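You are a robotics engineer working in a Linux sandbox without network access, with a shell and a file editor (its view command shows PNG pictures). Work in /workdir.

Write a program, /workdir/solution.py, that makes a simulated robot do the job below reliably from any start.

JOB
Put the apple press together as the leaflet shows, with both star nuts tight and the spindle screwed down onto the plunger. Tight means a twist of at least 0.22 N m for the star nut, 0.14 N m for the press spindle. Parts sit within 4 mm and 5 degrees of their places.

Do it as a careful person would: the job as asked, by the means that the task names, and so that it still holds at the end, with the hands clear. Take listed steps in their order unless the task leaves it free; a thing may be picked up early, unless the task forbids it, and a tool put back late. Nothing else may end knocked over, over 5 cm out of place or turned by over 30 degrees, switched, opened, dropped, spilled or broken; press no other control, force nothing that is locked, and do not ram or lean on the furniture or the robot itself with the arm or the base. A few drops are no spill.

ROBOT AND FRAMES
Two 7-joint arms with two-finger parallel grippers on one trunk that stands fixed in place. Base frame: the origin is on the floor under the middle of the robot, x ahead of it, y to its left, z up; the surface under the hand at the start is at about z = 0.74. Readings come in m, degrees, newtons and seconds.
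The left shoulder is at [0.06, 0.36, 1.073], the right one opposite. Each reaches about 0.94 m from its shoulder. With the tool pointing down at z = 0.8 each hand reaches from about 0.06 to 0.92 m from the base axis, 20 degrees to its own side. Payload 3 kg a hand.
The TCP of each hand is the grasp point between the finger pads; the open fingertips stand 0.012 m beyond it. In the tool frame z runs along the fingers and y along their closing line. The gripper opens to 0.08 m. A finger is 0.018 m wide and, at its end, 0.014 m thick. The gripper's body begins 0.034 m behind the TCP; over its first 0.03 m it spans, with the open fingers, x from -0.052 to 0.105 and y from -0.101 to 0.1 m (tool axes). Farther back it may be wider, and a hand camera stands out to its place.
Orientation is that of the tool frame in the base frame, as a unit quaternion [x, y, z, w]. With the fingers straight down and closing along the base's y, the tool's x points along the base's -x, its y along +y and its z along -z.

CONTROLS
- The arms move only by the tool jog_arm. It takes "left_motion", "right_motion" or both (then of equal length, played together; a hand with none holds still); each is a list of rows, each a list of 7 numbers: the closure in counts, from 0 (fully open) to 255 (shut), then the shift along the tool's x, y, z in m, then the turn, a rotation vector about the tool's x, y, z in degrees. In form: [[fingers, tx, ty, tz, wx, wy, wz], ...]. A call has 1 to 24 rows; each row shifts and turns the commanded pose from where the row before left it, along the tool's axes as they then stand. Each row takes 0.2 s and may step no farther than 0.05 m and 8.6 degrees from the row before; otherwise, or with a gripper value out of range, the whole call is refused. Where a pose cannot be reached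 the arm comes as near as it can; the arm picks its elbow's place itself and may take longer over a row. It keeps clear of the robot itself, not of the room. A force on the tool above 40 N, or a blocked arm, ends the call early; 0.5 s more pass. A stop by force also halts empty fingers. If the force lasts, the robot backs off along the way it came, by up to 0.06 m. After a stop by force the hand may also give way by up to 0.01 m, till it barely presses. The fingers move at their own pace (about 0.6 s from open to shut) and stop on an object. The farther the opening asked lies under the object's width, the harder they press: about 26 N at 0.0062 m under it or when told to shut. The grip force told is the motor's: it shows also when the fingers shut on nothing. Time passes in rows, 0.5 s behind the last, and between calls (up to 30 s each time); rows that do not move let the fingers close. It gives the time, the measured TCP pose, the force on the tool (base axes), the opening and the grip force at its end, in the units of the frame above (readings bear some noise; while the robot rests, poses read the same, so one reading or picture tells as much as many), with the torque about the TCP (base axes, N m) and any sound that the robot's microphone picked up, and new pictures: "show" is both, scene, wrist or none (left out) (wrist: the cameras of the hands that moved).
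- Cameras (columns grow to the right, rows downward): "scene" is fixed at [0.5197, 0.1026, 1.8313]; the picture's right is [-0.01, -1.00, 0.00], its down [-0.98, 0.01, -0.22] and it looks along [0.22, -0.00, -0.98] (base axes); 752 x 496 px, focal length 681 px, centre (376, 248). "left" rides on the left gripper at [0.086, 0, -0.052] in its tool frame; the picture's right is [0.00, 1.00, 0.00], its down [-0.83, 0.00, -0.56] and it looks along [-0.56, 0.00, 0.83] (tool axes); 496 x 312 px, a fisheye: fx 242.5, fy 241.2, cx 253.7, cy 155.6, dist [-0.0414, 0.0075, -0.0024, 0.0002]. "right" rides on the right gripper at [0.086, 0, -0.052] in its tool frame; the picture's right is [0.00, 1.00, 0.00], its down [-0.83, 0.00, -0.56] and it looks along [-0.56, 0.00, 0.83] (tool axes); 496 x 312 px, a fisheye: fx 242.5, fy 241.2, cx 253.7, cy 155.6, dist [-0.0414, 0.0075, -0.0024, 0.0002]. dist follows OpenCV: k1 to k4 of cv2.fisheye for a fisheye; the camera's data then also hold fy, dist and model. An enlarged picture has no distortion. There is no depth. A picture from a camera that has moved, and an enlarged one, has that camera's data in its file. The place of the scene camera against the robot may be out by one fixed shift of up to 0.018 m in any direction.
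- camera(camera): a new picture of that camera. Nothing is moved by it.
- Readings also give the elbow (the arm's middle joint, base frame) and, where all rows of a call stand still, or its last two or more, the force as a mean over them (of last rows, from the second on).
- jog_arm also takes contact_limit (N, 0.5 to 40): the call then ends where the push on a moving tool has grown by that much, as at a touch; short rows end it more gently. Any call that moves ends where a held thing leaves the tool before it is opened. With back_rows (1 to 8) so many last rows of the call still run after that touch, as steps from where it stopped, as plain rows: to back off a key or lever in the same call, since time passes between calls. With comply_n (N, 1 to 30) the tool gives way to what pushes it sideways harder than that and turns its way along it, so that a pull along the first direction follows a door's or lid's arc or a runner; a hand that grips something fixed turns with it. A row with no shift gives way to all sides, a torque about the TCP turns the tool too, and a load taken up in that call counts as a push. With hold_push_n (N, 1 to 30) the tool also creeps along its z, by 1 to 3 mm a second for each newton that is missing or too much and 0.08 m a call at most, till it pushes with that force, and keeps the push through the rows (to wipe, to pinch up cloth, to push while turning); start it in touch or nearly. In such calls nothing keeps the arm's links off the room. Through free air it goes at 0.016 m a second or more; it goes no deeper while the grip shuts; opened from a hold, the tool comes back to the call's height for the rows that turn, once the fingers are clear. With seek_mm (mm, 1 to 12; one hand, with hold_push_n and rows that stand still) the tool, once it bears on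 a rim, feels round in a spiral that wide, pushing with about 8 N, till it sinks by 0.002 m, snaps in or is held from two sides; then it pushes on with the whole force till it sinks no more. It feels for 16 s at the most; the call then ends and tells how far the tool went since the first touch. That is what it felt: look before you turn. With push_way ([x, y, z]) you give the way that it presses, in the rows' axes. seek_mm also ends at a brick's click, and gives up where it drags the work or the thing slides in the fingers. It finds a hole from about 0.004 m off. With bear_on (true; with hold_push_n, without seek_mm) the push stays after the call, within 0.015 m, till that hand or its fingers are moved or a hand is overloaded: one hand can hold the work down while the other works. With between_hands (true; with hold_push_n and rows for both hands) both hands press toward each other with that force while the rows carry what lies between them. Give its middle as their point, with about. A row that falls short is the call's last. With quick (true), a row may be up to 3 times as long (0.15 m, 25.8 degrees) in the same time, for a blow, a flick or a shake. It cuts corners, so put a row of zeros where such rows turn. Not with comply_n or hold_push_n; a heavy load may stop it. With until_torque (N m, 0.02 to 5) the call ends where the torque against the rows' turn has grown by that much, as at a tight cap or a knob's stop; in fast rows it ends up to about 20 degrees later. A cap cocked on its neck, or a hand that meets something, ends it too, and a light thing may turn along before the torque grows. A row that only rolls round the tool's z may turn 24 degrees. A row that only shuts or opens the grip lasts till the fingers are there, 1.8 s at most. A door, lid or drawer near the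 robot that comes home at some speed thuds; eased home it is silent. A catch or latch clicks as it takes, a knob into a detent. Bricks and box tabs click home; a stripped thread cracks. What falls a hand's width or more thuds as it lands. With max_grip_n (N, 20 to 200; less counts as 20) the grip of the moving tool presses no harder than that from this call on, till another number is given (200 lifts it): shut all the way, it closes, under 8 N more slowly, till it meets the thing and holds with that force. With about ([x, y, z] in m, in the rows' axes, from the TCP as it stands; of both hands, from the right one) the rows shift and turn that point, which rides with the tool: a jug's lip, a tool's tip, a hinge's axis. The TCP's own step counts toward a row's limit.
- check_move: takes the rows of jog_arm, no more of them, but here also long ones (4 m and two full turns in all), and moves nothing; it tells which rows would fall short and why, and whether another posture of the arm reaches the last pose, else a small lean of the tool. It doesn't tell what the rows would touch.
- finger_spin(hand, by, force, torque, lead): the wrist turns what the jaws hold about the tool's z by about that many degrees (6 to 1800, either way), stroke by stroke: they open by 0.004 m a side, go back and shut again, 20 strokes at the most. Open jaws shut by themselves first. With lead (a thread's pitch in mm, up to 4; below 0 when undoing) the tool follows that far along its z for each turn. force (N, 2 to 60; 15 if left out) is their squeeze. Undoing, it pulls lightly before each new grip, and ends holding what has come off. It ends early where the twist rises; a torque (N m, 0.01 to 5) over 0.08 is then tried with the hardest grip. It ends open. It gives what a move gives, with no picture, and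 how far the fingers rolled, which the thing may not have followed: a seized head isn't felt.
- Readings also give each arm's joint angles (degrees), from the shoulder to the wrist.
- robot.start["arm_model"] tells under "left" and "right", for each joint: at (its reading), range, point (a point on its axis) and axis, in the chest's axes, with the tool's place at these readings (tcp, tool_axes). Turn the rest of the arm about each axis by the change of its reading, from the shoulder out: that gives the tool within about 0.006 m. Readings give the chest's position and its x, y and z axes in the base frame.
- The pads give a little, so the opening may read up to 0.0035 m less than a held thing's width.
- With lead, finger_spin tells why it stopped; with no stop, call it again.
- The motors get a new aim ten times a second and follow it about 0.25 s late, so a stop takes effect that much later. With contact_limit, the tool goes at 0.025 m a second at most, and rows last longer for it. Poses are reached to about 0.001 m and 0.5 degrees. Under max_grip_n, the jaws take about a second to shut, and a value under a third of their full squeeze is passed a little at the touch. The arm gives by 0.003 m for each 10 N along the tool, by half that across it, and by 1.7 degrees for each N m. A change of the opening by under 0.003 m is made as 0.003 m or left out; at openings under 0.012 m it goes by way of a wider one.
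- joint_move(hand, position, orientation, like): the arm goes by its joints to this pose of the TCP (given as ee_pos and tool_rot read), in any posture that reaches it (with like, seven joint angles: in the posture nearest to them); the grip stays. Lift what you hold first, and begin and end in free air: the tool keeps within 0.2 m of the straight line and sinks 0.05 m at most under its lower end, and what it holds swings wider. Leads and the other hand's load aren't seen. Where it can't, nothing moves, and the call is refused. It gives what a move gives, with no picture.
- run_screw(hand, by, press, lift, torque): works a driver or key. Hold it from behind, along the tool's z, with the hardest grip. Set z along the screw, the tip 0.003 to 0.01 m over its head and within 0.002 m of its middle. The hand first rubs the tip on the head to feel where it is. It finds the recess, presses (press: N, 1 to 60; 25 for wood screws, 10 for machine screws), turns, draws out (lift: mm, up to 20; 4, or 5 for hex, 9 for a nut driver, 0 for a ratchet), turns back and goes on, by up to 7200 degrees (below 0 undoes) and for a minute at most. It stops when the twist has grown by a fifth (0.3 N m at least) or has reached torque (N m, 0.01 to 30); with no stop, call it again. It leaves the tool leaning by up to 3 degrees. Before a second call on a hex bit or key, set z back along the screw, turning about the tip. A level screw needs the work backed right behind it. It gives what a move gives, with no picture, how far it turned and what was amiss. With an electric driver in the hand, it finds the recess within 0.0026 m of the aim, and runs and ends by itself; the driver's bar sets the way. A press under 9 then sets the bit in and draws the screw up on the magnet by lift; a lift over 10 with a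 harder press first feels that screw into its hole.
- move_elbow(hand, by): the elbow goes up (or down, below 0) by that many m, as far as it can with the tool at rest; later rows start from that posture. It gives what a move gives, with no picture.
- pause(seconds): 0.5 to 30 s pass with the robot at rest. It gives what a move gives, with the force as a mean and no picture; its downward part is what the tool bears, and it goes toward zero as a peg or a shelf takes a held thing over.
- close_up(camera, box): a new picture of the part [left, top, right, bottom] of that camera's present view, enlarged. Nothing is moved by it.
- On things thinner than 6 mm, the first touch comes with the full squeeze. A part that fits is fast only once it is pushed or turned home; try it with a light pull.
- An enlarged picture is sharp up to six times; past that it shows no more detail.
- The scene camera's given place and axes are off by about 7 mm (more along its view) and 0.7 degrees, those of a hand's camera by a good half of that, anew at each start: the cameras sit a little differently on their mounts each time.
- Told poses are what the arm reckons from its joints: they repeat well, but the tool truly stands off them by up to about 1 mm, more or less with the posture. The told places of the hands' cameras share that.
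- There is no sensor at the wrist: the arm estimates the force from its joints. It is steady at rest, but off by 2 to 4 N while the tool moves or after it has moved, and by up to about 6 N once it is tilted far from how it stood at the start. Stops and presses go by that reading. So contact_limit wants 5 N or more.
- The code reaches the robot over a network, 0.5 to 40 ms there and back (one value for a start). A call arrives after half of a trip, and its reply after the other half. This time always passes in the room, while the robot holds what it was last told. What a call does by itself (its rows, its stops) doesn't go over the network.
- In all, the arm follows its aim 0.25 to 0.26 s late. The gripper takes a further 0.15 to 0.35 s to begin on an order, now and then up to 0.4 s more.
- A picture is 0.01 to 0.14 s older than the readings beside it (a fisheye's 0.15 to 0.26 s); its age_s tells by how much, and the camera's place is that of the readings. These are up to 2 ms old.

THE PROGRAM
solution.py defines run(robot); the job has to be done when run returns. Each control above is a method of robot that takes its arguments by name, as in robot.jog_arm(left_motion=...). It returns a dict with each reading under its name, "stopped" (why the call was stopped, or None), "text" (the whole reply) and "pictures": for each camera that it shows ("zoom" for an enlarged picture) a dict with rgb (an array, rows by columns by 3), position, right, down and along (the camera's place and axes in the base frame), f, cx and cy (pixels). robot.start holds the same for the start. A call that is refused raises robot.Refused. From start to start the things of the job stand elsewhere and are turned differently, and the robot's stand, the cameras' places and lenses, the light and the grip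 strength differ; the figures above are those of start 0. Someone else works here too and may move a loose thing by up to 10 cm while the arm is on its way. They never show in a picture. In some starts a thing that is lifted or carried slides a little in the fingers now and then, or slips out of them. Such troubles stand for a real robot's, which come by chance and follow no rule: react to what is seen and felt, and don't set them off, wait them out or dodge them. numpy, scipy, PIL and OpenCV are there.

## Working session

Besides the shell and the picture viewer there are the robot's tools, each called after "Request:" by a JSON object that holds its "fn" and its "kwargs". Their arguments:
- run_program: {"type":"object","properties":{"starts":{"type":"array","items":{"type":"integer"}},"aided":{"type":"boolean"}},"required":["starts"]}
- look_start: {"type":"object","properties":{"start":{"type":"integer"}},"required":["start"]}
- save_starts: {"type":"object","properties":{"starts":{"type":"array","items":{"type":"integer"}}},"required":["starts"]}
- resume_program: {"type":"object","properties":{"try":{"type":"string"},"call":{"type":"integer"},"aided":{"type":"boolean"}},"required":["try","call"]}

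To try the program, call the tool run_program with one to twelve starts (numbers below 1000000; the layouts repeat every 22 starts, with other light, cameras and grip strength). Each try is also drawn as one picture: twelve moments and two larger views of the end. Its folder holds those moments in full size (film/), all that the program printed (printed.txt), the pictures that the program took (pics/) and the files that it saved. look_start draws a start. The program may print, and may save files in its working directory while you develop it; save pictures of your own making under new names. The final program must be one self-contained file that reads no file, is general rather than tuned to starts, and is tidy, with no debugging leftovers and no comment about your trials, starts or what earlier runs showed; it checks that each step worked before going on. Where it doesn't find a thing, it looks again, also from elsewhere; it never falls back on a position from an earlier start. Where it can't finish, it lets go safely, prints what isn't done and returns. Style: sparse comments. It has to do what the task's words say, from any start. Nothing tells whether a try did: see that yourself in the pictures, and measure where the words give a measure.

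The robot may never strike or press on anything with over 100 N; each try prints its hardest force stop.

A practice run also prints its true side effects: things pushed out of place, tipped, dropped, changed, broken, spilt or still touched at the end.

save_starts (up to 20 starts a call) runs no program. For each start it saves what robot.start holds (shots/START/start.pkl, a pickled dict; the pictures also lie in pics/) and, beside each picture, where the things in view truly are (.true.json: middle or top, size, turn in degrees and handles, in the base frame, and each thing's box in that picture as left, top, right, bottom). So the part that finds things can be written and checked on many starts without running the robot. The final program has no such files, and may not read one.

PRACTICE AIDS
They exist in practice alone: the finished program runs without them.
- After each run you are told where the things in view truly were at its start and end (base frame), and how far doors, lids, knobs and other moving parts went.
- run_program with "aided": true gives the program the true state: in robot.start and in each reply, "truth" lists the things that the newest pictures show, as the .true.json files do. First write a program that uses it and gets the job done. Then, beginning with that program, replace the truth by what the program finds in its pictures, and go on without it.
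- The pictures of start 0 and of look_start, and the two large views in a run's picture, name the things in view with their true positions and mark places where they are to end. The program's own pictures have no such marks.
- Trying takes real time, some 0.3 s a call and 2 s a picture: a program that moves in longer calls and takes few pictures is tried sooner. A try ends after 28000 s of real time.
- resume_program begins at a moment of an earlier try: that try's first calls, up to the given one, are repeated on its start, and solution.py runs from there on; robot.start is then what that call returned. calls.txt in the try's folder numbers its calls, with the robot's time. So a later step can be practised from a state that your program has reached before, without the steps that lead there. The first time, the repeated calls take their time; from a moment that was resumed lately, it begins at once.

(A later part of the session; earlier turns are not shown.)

View /workdir/v/a.png

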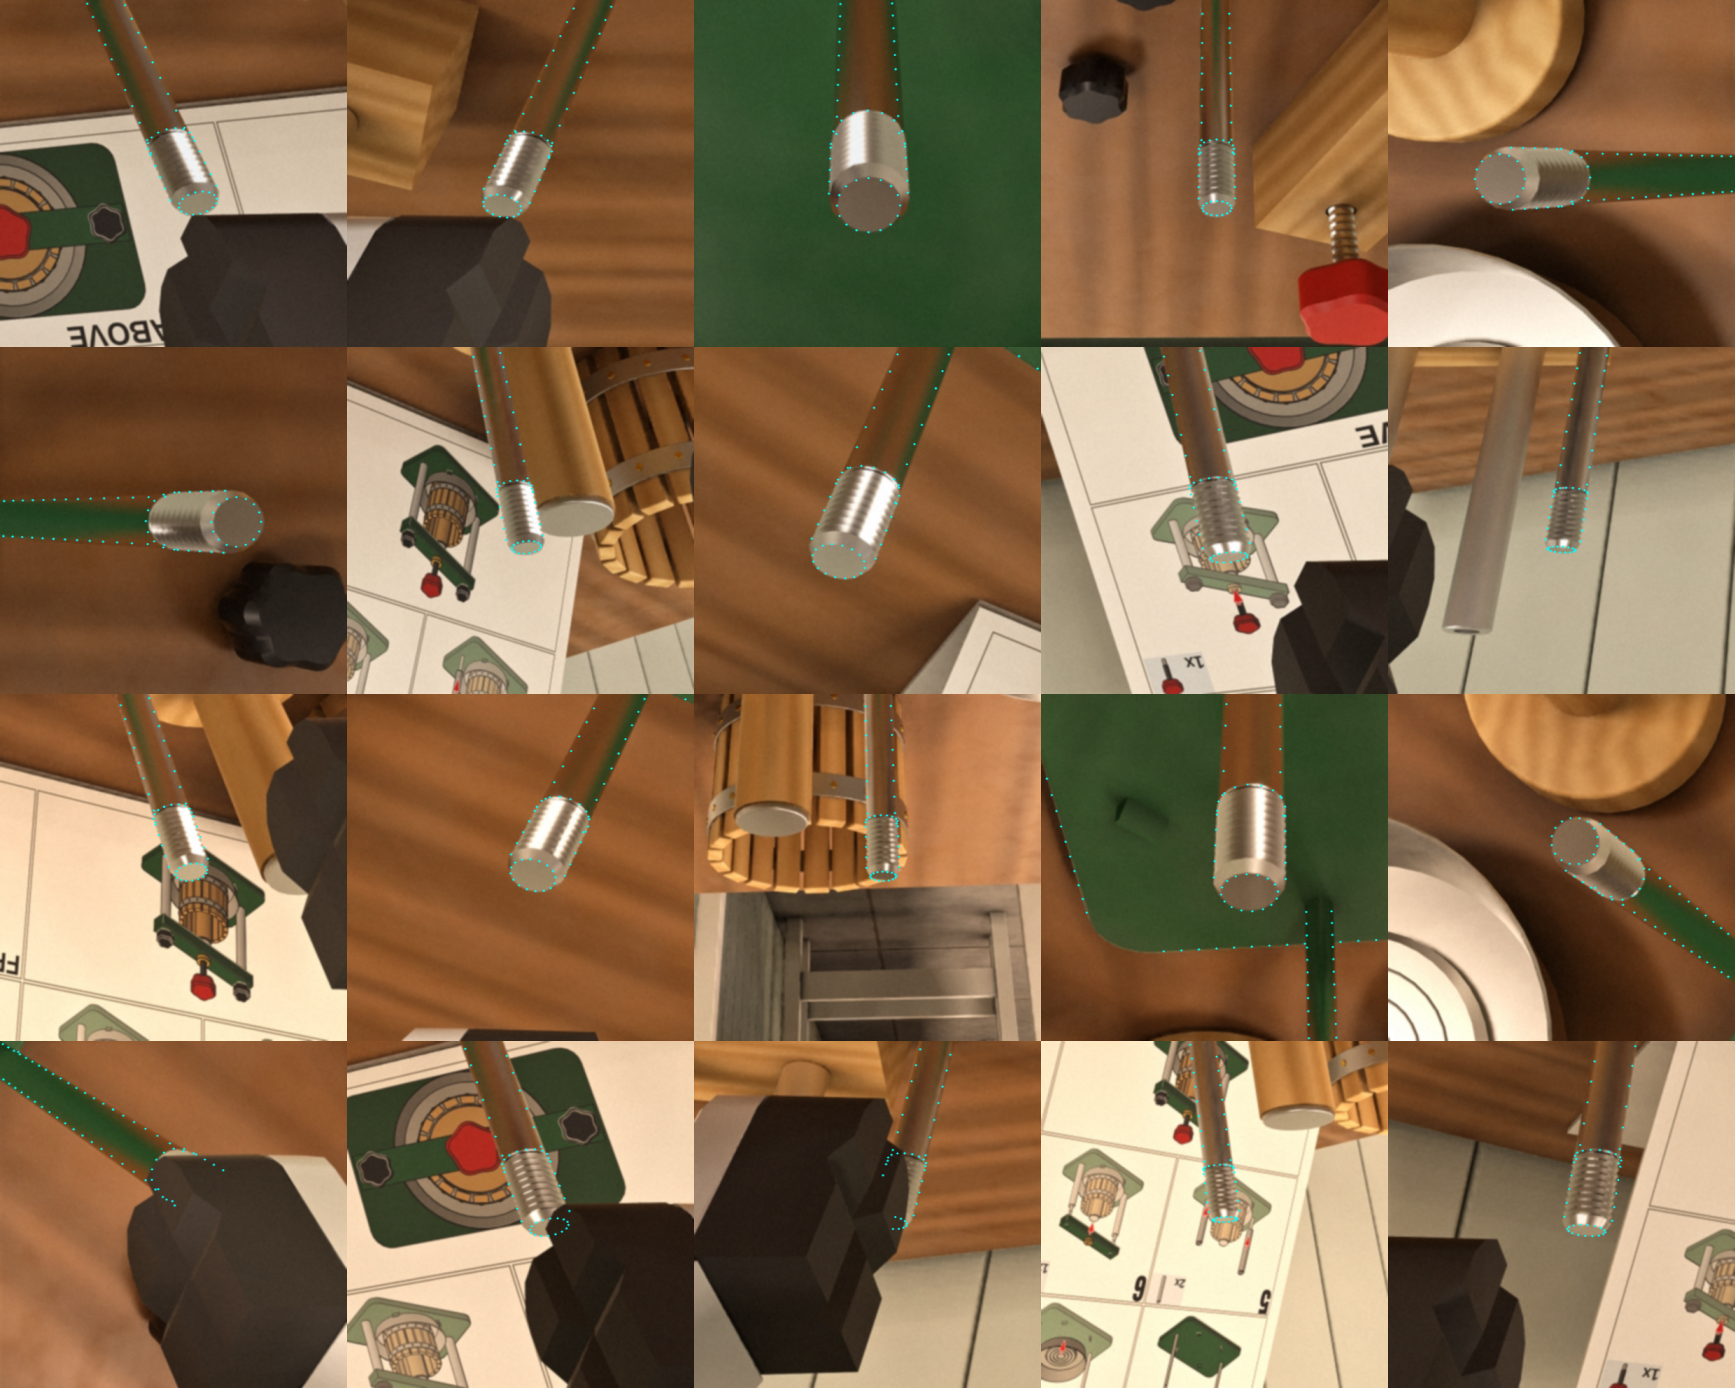

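View /workdir/v/b.png

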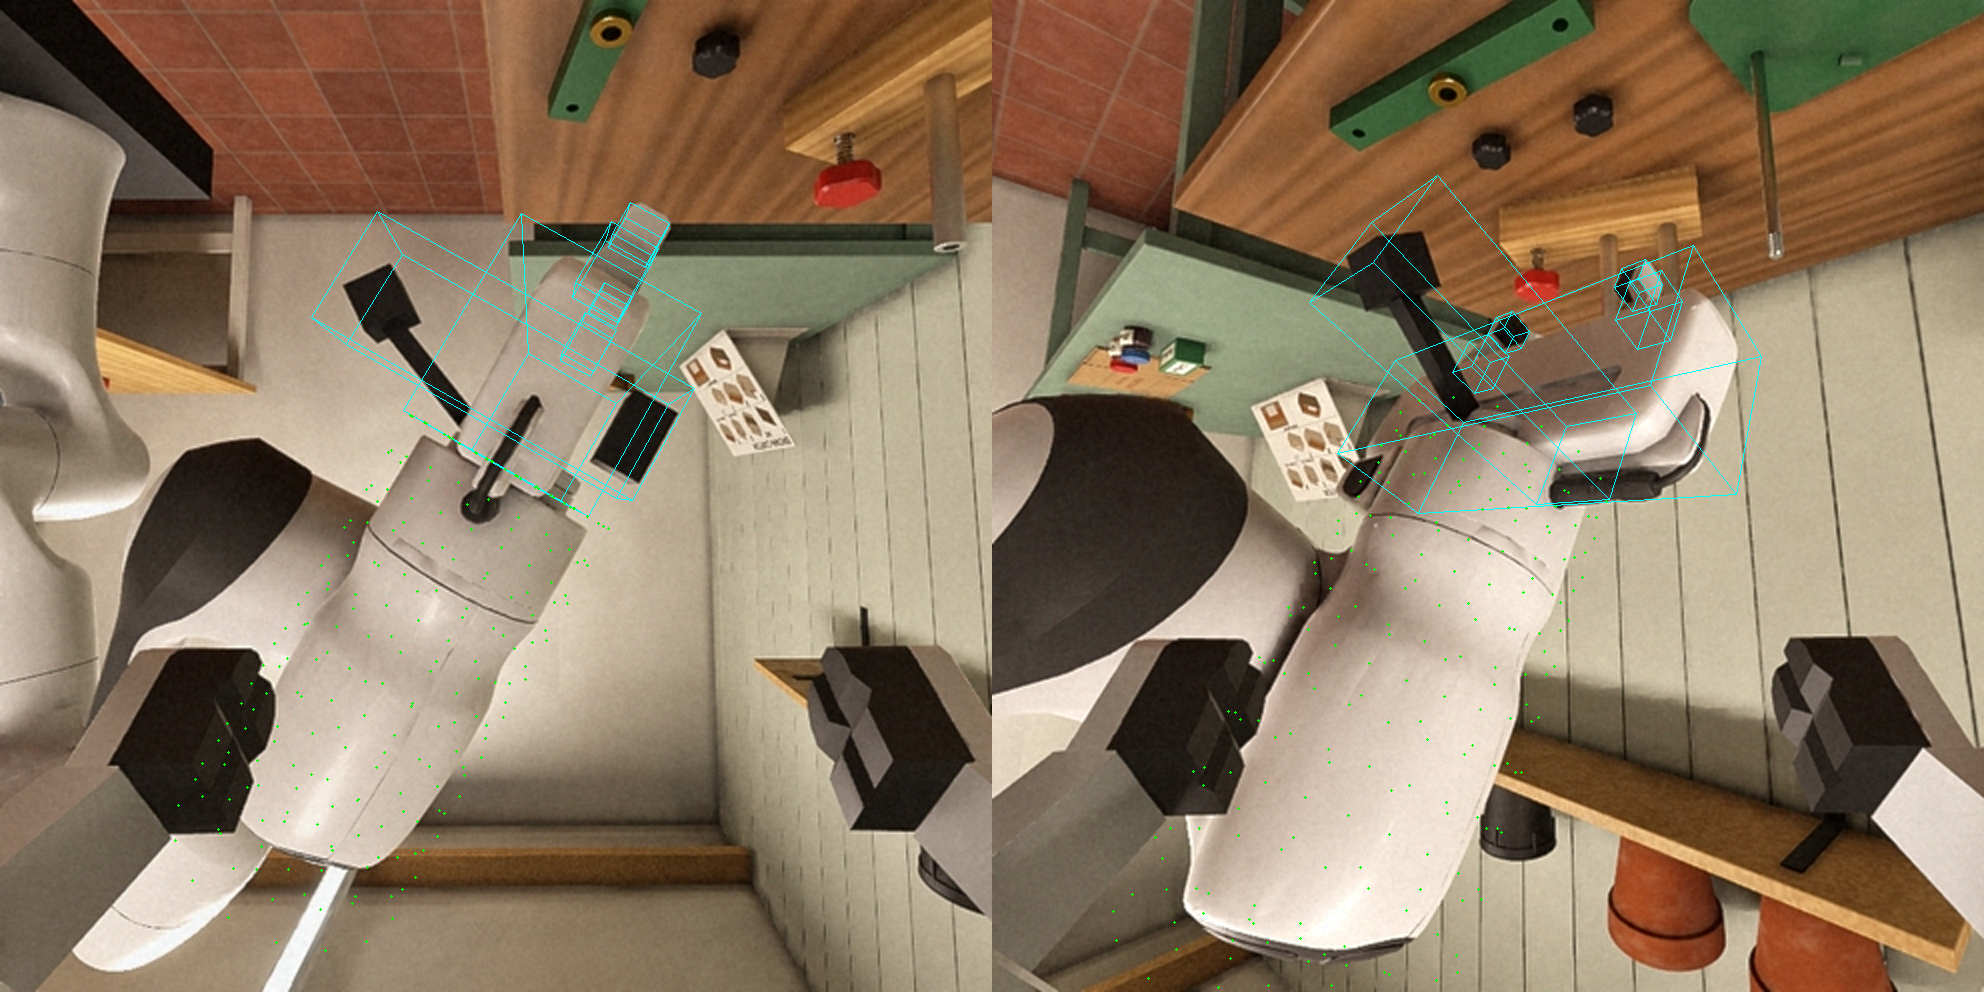

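```bash
cd /workdir && ls && ls src runs | head -80 && cat src/a_head.py src/b_shapes.py
```

```text
dev.py
mont.py
mounts.pkl
mounts2.pkl
pics
runs
shots
showlog.py
solution.py
src
start0
t1.py
t2.py
t3.py
t4.py
t5.py
t6.py
truth.py
v
runs:
003_start2
004_start10
005_start2
006_start2
007_start2
008_start2
009_start2
010_start2
011_start2
012_start2
013_start2
014_start2
015_start2
016_start2
017_start2
018_start2
019_start2
020_start1
021_start0
021_start10
021_start11
021_start12
021_start13
021_start3
021_start4
021_start5
021_start6
021_start7
021_start8
021_start9
022_start0
022_start3
022_start4
022_start5

src:
a_head.py
b_shapes.py
c_parts.py
d_vision.py
e1.py
e2.py
e3.py
e3b.py
e4.py
e5.py
e6.py
e7.py
e8.py
e9.py
e_arm.py
x1.py
xlib.py
"""Assembles the apple press with two arms, guided by the wrist cameras."""
import functools
import itertools

import cv2
import numpy as np
from scipy.spatial.transform import Rotation

TABLE = 0.74
UP = np.array([0.0, 0.0, 1.0])
DOWN = np.diag([-1.0, 1.0, -1.0])


class Trouble(Exception):
    """A step did not work, but may be tried again."""


class GiveUp(Exception):
    """The job cannot be finished."""


# ---------------------------------------------------------------- geometry

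def turn(vector):
    return Rotation.from_rotvec(vector).as_matrix()


def rotvec(R):
    return Rotation.from_matrix(R).as_rotvec()


def rx(deg):
    return turn([np.radians(deg), 0, 0])


def ry(deg):
    return turn([0, np.radians(deg), 0])


def rz(deg):
    return turn([0, 0, np.radians(deg)])


def norm(v):
    return np.linalg.norm(v, axis=-1)


def unit(v):
    return v / np.maximum(norm(v), 1e-12)[..., None]


def heading(v):
    return np.degrees(np.arctan2(v[1], v[0]))


def wrap(angle, period=360):
    return (angle + period / 2) % period - period / 2


def span(low, high, step):
    return np.linspace(low, high, int(np.ceil((high - low) / step - 1e-9)) + 1)


def grid(*axes):
    return np.array(list(itertools.product(*axes)), float)


def square(half, step):
    return grid(span(-half, half, step), span(-half, half, step), [0])


def swing(a, b):
    """The smallest rotation that takes direction a to direction b."""
    axis = np.cross(a, b)
    return turn(unit(axis) * np.arctan2(norm(axis), a @ b))


def orient(yaw=0, tilt=0, roll=0):
    """Fingers leaning by tilt toward heading yaw; at roll 0 the camera is on the near side."""
    return rz(yaw) @ ry(-tilt) @ DOWN @ rz(roll)


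class Pose:
    def __init__(self, p=(0, 0, 0), R=np.eye(3)):
        self.p, self.R = np.array(p, float), R

    def __matmul__(self, other):
        return Pose(self.at(other.p), self.R @ other.R)

    def inverse(self):
        return Pose(-self.p @ self.R, self.R.T)

    def at(self, points):
        return np.asarray(points, float) @ self.R.T + self.p

    def local(self, points):
        return (points - self.p) @ self.R

    def moved(self, shift):
        return Pose(self.p + shift, self.R)

    def raised(self, height):
        return self.moved(UP * height)

    def turned(self, R, about):
        return Pose(about + R @ (self.p - about), R @ self.R)

    @property
    def axis(self):
        return self.R[:, 2]

    @property
    def yaw(self):
        return heading(self.R[:, 0])

    @property
    def lean(self):
        return np.degrees(np.arccos(np.clip(self.R[2, 2], -1, 1)))


# ---------------------------------------------------------------- shapes

def loop(points):
    """A closed outline as rows of point and tangent."""
    return np.hstack([points, unit(np.roll(points, -1, 0) - np.roll(points, 1, 0))])


def line(a, b, n):
    a, b = np.asarray(a, float), np.asarray(b, float)
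    return np.hstack([a + np.outer((np.arange(n) + 0.5) / n, b - a), np.tile(unit(b - a), (n, 1))])


def circle(r, z, x=0.0, lobes=0, depth=0.0):
    a = np.linspace(0, 2 * np.pi, 48 if lobes else int(np.clip(r * 1500, 16, 64)), endpoint=False)
    r = r - depth * (1 - np.cos(lobes * a)) / 2
    return loop(np.stack([x + r * np.cos(a), r * np.sin(a), np.full(len(a), z)], 1))


def rectangle(length, width, z, corner=0.0):
    sides = []
    for k, (a, b) in enumerate([(length / 2, width / 2), (width / 2, length / 2)] * 2):
        side = line([corner - a, b, z], [a - corner, b, z], int(np.clip(a * 240, 6, 30)))
        sides.append(np.hstack([side[:, :3] @ rz(90 * k).T, side[:, 3:] @ rz(90 * k).T]))
    return np.vstack(sides)


def outside(*gaps):
    gaps = np.stack(gaps)
    return np.sqrt((np.maximum(gaps, 0) ** 2).sum(0)) + np.minimum(gaps.max(0), 0)


class Drum:
    """An upright cylinder or cone, hollow if it has a wall."""

    def __init__(self, r, z0, z1, x=0.0, top=None, wall=None, outlined=True):
        self.r, self.z0, self.z1, self.x = r, z0, z1, x
        self.top, self.wall, self.outlined = top or r, wall, outlined
        widest = max(r, self.top)
        self.bounds = np.array([[x - widest, -widest, z0], [x + widest, widest, z1]])

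    def distance(self, P):
        z = P[..., 2]
        out = np.hypot(P[..., 0] - self.x, P[..., 1]) - np.interp(z, [self.z0, self.z1], [self.r, self.top])
        if self.wall:
            out = np.maximum(out, -out - self.wall)
        return outside(out, np.maximum(self.z0 - z, z - self.z1))

    def surface(self, spacing):
        rings = [(np.interp(z, [self.z0, self.z1], [self.r, self.top]), z) for z in span(self.z0, self.z1, spacing)]
        if not self.wall:
            rings += [(r, z) for z in (self.z0, self.z1) for r in span(0, self.r, spacing)[:-1]]
        return np.array([[self.x + r * np.cos(a / r), r * np.sin(a / r), z]
                         for r, z in rings if r for a in span(0, 2 * np.pi * r, min(spacing, r))[1:]])

    def outline(self, eye):
        reach = np.hypot(eye[0] - self.x, eye[1])
        if not self.outlined or reach < 1.5 * self.r:
            return []
        half = np.arccos(self.r / reach) * np.array([-1, 1])
        n = int(np.clip((self.z1 - self.z0) * 400, 3, 30))
        return [line([self.x + self.r * np.cos(a), self.r * np.sin(a), self.z0],
                     [self.x + self.top * np.cos(a), self.top * np.sin(a), self.z1], n)
                for a in np.arctan2(eye[1], eye[0] - self.x) + half]


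class Box:
    def __init__(self, x, y, z):
        self.bounds = np.sort([x, y, z]).T

    def distance(self, P):
        return outside(*np.moveaxis(np.maximum(self.bounds[0] - P, P - self.bounds[1]), -1, 0))

    def surface(self, spacing):
        P = grid(*(span(low, high, spacing) for low, high in self.bounds.T))
        return P[self.distance(P) > -1e-6]

    def outline(self, eye):
        return []


def slab(length, width, z0, z1):
    return Box((-length / 2, length / 2), (-width / 2, width / 2), (z0, z1))


class Shape:
    """Solids to keep clear of, edges to look for, and spots inside that show in a known colour."""

    def __init__(self, solids, edges=(), colour=None, spots=None, spacing=0.012):
        self.solids, self.edges, self.colour = solids, list(edges), colour
        self.spots = None if spots is None else spots[::len(spots) // 16 + 1, :3]
        corners = np.vstack([s.bounds for s in solids])
        self.bounds = np.array([corners.min(0), corners.max(0)])
        self.middle = self.bounds.mean(0)
        self.surface = np.vstack([s.surface(spacing) for s in solids])

    def distance(self, P):
        return np.min([s.distance(P) for s in self.solids], 0)

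    def contours(self, eye):
        return np.vstack(self.edges + [edge for s in self.solids for edge in s.outline(eye)])


class Thing:
    def __init__(self, shape, pose=None):
        self.shape, self.pose = shape, pose

    @property
    def middle(self):
        return self.pose.at(self.shape.middle)

    @property
    def surface(self):
        return self.pose.at(self.shape.surface)

    def clearance(self, P, limit=0.03):
        P = self.pose.local(P)
        low, high = self.shape.bounds
        return self.shape.distance(P[((P > low - limit) & (P < high + limit)).all(-1)]).min(initial=limit)

    def hides(self, P, eye):
        P, eye = self.pose.local(P), self.pose.local(eye)
        steps = np.r_[0.0015, 0.003, np.arange(0.005, 0.3, 0.004)]
        path = P[:, None] + unit(eye - P)[:, None] * np.minimum(steps, norm(eye - P)[:, None] - 0.02)[..., None]
        low, high = self.shape.bounds
        blocked = ((path > low) & (path < high)).all(-1)
        blocked[blocked] = self.shape.distance(path[blocked]) < -0.0004
        return blocked.any(1)
```

```bash
cd /workdir && cat src/c_parts.py src/d_vision.py
```

```text
# Tests on log(red / green), log(green / blue) and brightness against the picture's median.
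COLOURS = {
    'green': lambda rg, gb, v: (rg < 0.0) & (gb > 0.1),
    'red': lambda rg, gb, v: rg > 0.8,
    'black': lambda rg, gb, v: (v < 0.8) & (abs(rg - 0.1) < 0.2) & (gb < 0.33),
    'steel': lambda rg, gb, v: (v > 0.5) & (abs(rg - 0.1) < 0.15) & (gb < 0.33),
    'wood': lambda rg, gb, v: (gb - rg > 0.13) & (rg > 0.1) & (gb > 0.3),
    'paper': lambda rg, gb, v: (v > 1.2) & (abs(rg - 0.1) < 0.15) & (gb < 0.33),
}
RADII = (2, 3, 5, 8, 12)

ROD_X, ROD_TOP, PLATE = 0.1025, 0.184, 0.017
PEG_X, SOCKET_X, BLOCK_TOP = (-0.075, -0.010), 0.075, 0.045
ENDS = (-ROD_X, ROD_X)

BASE = Shape(
    [slab(0.249, 0.159, 0, 0.0156)] + [Drum(0.00425, PLATE, 0.168, x) for x in ENDS]
    + [Drum(0.00495, 0.168, 0.183, x) for x in ENDS],
    [rectangle(0.249, 0.159, 0.0156, 0.02)] + [circle(0.0039, ROD_TOP, x) for x in ENDS]
    + [circle(0.00495, 0.168, x) for x in ENDS],
    'green', rectangle(0.22, 0.13, 0.01))
BLOCK = Shape(
    [slab(0.22, 0.07, 0, BLOCK_TOP)] + [Drum(0.005, BLOCK_TOP, 0.08, x, outlined=False) for x in PEG_X],
    [rectangle(0.22, 0.07, BLOCK_TOP), rectangle(0.22, 0.07, 0)],
    'wood', rectangle(0.19, 0.04, 0.035))
LEAFLET = Shape([slab(0.42, 0.28, -0.004, 0)], [rectangle(0.42, 0.28, 0)], 'paper', rectangle(0.4, 0.26, 0), 0.1)
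DISH = Shape(
    [Drum(0.0695, 0, 0.03, top=0.08, wall=0.0025, outlined=False), Drum(0.069, 0, 0.0035, outlined=False),
     Drum(0.0445, 0.004, 0.0087, top=0.0415, outlined=False)],
    [circle(0.0799, 0.0301), circle(0.0683, 0.0041), circle(0.0418, 0.0091), circle(0.0449, 0.0041)],
    'steel', circle(0.055, 0.002))
CAGE = Shape(
    [Drum(0.0546, 0, 0.084, wall=0.008)],
    [circle(0.0546, 0.0841), circle(0.0465, 0.0841), circle(0.0465, 0), circle(0.0557, 0.0718), circle(0.0557, 0.0222)],
    'wood', circle(0.05, 0.08))
PLUNGER = Shape(
    [Drum(0.044, 0, 0.013), Drum(0.0171, 0.014, 0.113)],
    [circle(0.044, 0.013), circle(0.044, 0.0005), circle(0.016, 0.1145), circle(0.0171, 0.014), circle(0.0171, 0.113)],
    'wood', circle(0.034, 0.008))
TUBE = Shape(
    [Drum(0.0104, 0, 0.133, wall=0.0045)],
    [circle(r, z) for r in (0.0104, 0.0058) for z in (0, 0.133)])
BEAM = Shape(
    [slab(0.244, 0.036, 0, 0.022), Drum(0.0148, 0.022, 0.0297)],
    [rectangle(0.244, 0.036, 0.0217), rectangle(0.244, 0.036, 0), circle(0.0148, 0.03), circle(0.0071, 0.03)]
    + [circle(0.0056, z, x) for x in ENDS for z in (0, 0.022)]
    + [line([x, y, 0], [x, y, 0.022], 5) for x in (-0.122, 0.122) for y in (-0.018, 0.018)],
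    'green', np.vstack([line([0.025 * s, 0, 0.011], [0.09 * s, 0, 0.011], 7) for s in (-1, 1)]))
NUT = Shape(
    [Drum(0.0162, 0.006, 0.0215, outlined=False), Drum(0.01, 0, 0.006)],
    [circle(0.0185, z, 0, 6, 0.0025) for z in (0.0062, 0.019)] + [circle(0.0157, 0.0222, 0, 6, 0.0021), circle(0.01, 0)],
    'black', circle(0.009, 0.014))
SPINDLE = Shape(
    [Drum(0.0245, 0.078, 0.0955, outlined=False), Drum(0.0063, 0.012, 0.075), Drum(0.005, 0, 0.012)],
    [circle(0.0277, z, 0, 5, 0.0037) for z in (0.0779, 0.0928)] + [circle(0.0249, 0.096, 0, 5, 0.0034), circle(0.005, 0)],
    'red', circle(0.015, 0.087))

PALM = Shape([Box((-0.032, 0.032), (-0.101, 0.101), (-0.105, -0.034)), Box((-0.052, 0.106), (-0.025, 0.025), (-0.09, -0.035))])
WRIST = Shape([Drum(0.052, -0.29, -0.105)], spacing=0.02)
FOREARM = Shape([Drum(0.065, -0.06, 0.39)], spacing=0.025)


@functools.cache
def finger_shape(width):
    solids, edges = [], []
    for s in (-1, 1):
        def y(out):
            return s * (width / 2 + out)
        solids += [Box((-0.0087, 0.0087), (y(0), y(0.014)), (-0.005, 0.0096)),
                   Box((-0.01, 0.01), (y(0.0105), y(0.028)), (-0.034, -0.0075))]
        edges += [line([0.00875, y(0.002), 0.0097], [0.00875, y(0.009), 0.0097], 8),
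                  line([0.00875, y(0.0088), -0.004], [0.00875, y(0.0087), 0.008], 12),
                  line([-0.00875, y(0.0015), -0.005], [-0.00875, y(0.0085), -0.005], 8)]
    return Shape(solids, edges, spacing=0.007)


# ---------------------------------------------------------------- vision

class View:
    """An enlarged wrist picture.

    mount corrects that hand's camera (shift and turn, tool axes) and shift the arm's reckoning of its place;
    views share these arrays where they share the error.
    """

    def __init__(self, picture, tool, width, mount, shift):
        self.tool, self.mount, self.shift = tool, mount, shift
        axes = np.array([picture['right'], picture['down'], picture['along']]).T
        self.told = tool.inverse() @ Pose(picture['position'], axes)
        self.fingers = Thing(finger_shape(round(width, 4)), tool)
        self.f, self.centre = picture['f'], np.array([picture['cx'], picture['cy']])
        self.rgb = cv2.GaussianBlur(picture['rgb'].astype(np.float32), (0, 0), 1.1)
        self.size = np.array(self.rgb.shape[1::-1])
        self.gradient = np.gradient(np.sqrt(self.rgb + 10), axis=(1, 0))
        self.grain = np.median(norm(np.hypot(*self.gradient))) + 0.02
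        self.maps = {}

    @property
    def camera(self):
        mounted = Pose(self.told.p + self.mount[:3], turn(self.mount[3:]) @ self.told.R)
        return (self.tool @ mounted).moved(self.shift)

    def project(self, P):
        Q = self.camera.local(P)
        return self.centre + self.f * Q[..., :2] / np.maximum(Q[..., 2:], 1e-3)

    def inside(self, uv):
        return ((uv > 3) & (uv < self.size - 4)).all(-1)

    def pixels(self, uv):
        return tuple(np.clip(np.rint(uv[..., k]), 0, self.size[k] - 1).astype(int) for k in (1, 0))

    def shows(self, P, things):
        eye = self.camera.p
        shown = self.inside(self.project(P))
        for thing in [self.fingers, *things]:
            shown[shown] = ~thing.hides(P[shown], eye)
        return shown

    def contours(self, thing, others=()):
        """The points of a thing's edges that this picture can show, in the thing's frame."""
        E = thing.shape.contours(thing.pose.local(self.camera.p))
        return E[self.shows(thing.pose.at(E[:, :3]), [thing, *others])]

    def normals(self, P, tangents):
        uv = self.project(P)
        return uv, unit(self.project(P + 1e-4 * tangents) - uv)[:, ::-1] * [-1, 1]

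    def edge(self, gx, gy, nx, ny):
        """The colour step across a normal, in units of the picture's grain; steps aslant count little."""
        across, along = ((gx * nx + gy * ny) ** 2).sum(-1), ((gy * nx - gx * ny) ** 2).sum(-1)
        return np.sqrt(across) * (across / (across + along + 1e-9)) ** 3 / self.grain

    def match(self, P, tangents, reach):
        """For each point: pixels to the likeliest edge, its strength, and pixels per metre of shift."""
        uv, normal = self.normals(P, tangents)
        offsets = np.arange(-reach - 1, reach + 2)
        at = uv[:, None] + offsets[:, None] * normal[:, None]
        beside = [(at + k * normal[:, None, ::-1] * [-1, 1]).astype(np.float32) for k in (-2, 0, 2)]
        gx, gy = (np.mean([cv2.remap(g, b, None, cv2.INTER_LINEAR) for b in beside], 0) for g in self.gradient)
        step = self.edge(gx, gy, *normal.T[..., None, None])
        before, here, after = step[:, :-2], step[:, 1:-1], step[:, 2:]
        peaks = saturate(here) * ((here >= before) & (here > after))
        best = np.arange(len(P)), (peaks * here ** 0.3 * np.exp(-(offsets[1:-1] / reach) ** 2)).argmax(1)
        fine = (after - before)[best] / np.maximum(2 * (2 * here - before - after)[best], 1e-9)
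        gain = np.stack([((self.project(P + 1e-5 * e) - uv) * normal).sum(1) for e in np.eye(3)], 1) / 1e-5
        return offsets[best[1] + 1] + np.clip(fine, -0.5, 0.5), peaks[best], gain

    def edges_near(self, radius):
        """For twelve directions, the strongest edge within radius pixels, less a share of the clutter."""
        if radius not in self.maps:
            disc = cv2.getStructuringElement(cv2.MORPH_ELLIPSE, (2 * radius + 1,) * 2)
            maps = np.array([cv2.dilate(saturate(self.edge(*self.gradient, np.cos(a), np.sin(a))), disc)
                             for a in np.arange(12) * np.pi / 12])
            self.maps[radius] = maps - 0.6 * maps.mean(0)
        return self.maps[radius]

    def coloured(self, colour):
        if colour not in self.maps:
            r, g, b = np.log(self.rgb + 5).transpose(2, 0, 1)
            self.maps[colour] = COLOURS[colour](r - g, g - b, np.exp(g - np.median(g)))
        return self.maps[colour]

    def tint(self, shape, P):
        """The share of the spots P (along the last but one axis) that have the shape's colour."""
        uv = self.project(P)
        shown = self.inside(uv)
        return (self.coloured(shape.colour)[self.pixels(uv)] & shown).sum(-1) / np.maximum(shown.sum(-1), len(shape.spots) / 3)


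def saturate(step):
    return step ** 2 / (step ** 2 + 6)


def fit(views, thing, slack, marks=(), screens=(), reaches=(8, 5, 3, 2), drift=0.0, mounts=False):
    """Move a thing till its edges lie on those in the views; returns how well they do (0 to 1).

    slack holds the expected errors of its pose (three shifts, three turns). The arms' reckoning may drift
    against the marks, which are things of known pose. With mounts, the cameras' corrections are found too.
    """
    pose_change = np.zeros(6)
    unknowns = [(pose_change, slack)] + [(v.shift, [drift] * 3) for v in views if drift]
    unknowns += [(v.mount, [0.004] * 3 + [0.007] * 3) for v in views if mounts]
    unknowns = list({id(u[0]): u for u in unknowns}.values())
    starts = dict(zip([id(u[0]) for u in unknowns], np.cumsum([0] + [len(u[0]) for u in unknowns])))
    spread = np.concatenate([u[1] for u in unknowns]) + 1e-9
    seen, quality = {}, 0.0
    for reach in np.repeat(reaches, 2):
        rows, errors, weights, own = [], [], [], []
        for view in views:
            for body in [thing, *marks] + [view.fingers] * mounts:
                key = view, body, reach > 3
                if key not in seen:
                    seen[key] = view.contours(body, [t for t in (thing, *marks, *screens) if t is not body])
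                if not len(seen[key]):
                    continue
                P = body.pose.at(seen[key][:, :3]) + view.shift * (body is view.fingers)
                error, weight, gain = view.match(P, seen[key][:, 3:] @ body.pose.R.T, reach)
                J = np.zeros((len(P), len(spread)))
                if body is thing:
                    J[:, :6] = np.hstack([gain, np.cross(P - body.pose.p, gain)])
                    own.append(weight * (abs(error) < 1.8))
                if drift and body is not view.fingers:
                    J[:, starts[id(view.shift)] + np.arange(3)] = -gain
                if mounts:
                    lever = np.cross(P - view.camera.p, gain)
                    J[:, starts[id(view.mount)] + np.arange(6)] = -np.hstack([gain @ view.tool.R, lever @ view.tool.R])
                rows.append(J * spread)
                errors.append(error)
                weights.append(weight)
        if sum(map(len, own)) < 12:
            return 0.0
        quality = np.concatenate(own).mean()
        J, error, weight = np.vstack(rows), np.concatenate(errors), np.concatenate(weights)
        sofar = np.concatenate([u[0] for u in unknowns]) / spread
        step = np.zeros(len(spread))
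        for _ in range(5):
            w = 0.3 * weight / (1 + ((error - J @ step) / (0.6 * reach)) ** 2) ** 2
            step = np.linalg.solve(J.T * w @ J + np.eye(len(step)), J.T @ (w * error) - sofar)
        step *= spread
        thing.pose = Pose(thing.pose.p + step[:3], turn(step[3:6]) @ thing.pose.R)
        for values, _ in unknowns:
            values += step[starts[id(values)]:][:len(values)]
    return quality


def scan(views, shape, seeds, shifts, tolerance, screens=()):
    """For each seed pose, the shift that suits the views best; as (score, pose), best first."""
    found = []
    for seed in seeds:
        tints = [v.tint(shape, seed.at(shape.spots) + shifts[:, None]) for v in views] if shape.colour else [1]
        tint = np.max(tints, 0) * np.ones(len(shifts))
        kept = np.flatnonzero(tint > 0.4)
        if not len(kept):
            continue
        middle = shifts[kept].mean(0)
        total, count = 0.0, 0
        for view in views:
            E = view.contours(Thing(shape, seed.moved(middle)), screens)
            E = E[::len(E) // 90 + 1]
            if len(E) < 12:
                continue
            P = seed.at(E[:, :3])
            normal = view.normals(P + middle, E[:, 3:] @ seed.R.T)[1]
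            direction = np.rint(np.arctan2(normal[:, 1], normal[:, 0]) * 12 / np.pi).astype(int) % 12
            radius = tolerance * view.f / norm(P.mean(0) + middle - view.camera.p)
            maps = view.edges_near(min(RADII, key=lambda r: abs(r - radius)))
            uv = view.project(P + shifts[kept, None])
            total = total + (maps[(direction, *view.pixels(uv))] * view.inside(uv)).sum(1)
            count += len(E)
        if count:
            score = total / (count + 10) + 0.2 * tint[kept]
            found.append((score.max(), seed.moved(shifts[kept[score.argmax()]])))
    return sorted(found, key=lambda item: -item[0])


def rate(views, thing, slack, screens=(), **options):
    """Fit a thing and tell how sure that is, from its edges and its colour."""
    quality = fit(views, thing, slack, screens=screens, **options)
    if thing.shape.colour:
        tint = max(v.tint(thing.shape, thing.pose.at(thing.shape.spots)) for v in views)
        quality *= min(1.0, 0.3 + tint)
    return quality


def recognise(views, shape, seeds, shifts, tolerance, slack, screens=(), tries=5):
    """The best fitting pose around the seeds, as (quality, pose)."""
    rated = [(0.0, None)]
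    for _, pose in scan(views, shape, seeds, shifts, tolerance, screens)[:tries]:
        thing = Thing(shape, pose)
        rated.append((rate(views, thing, slack, screens), thing.pose))
    return max(rated, key=lambda item: item[0])
```

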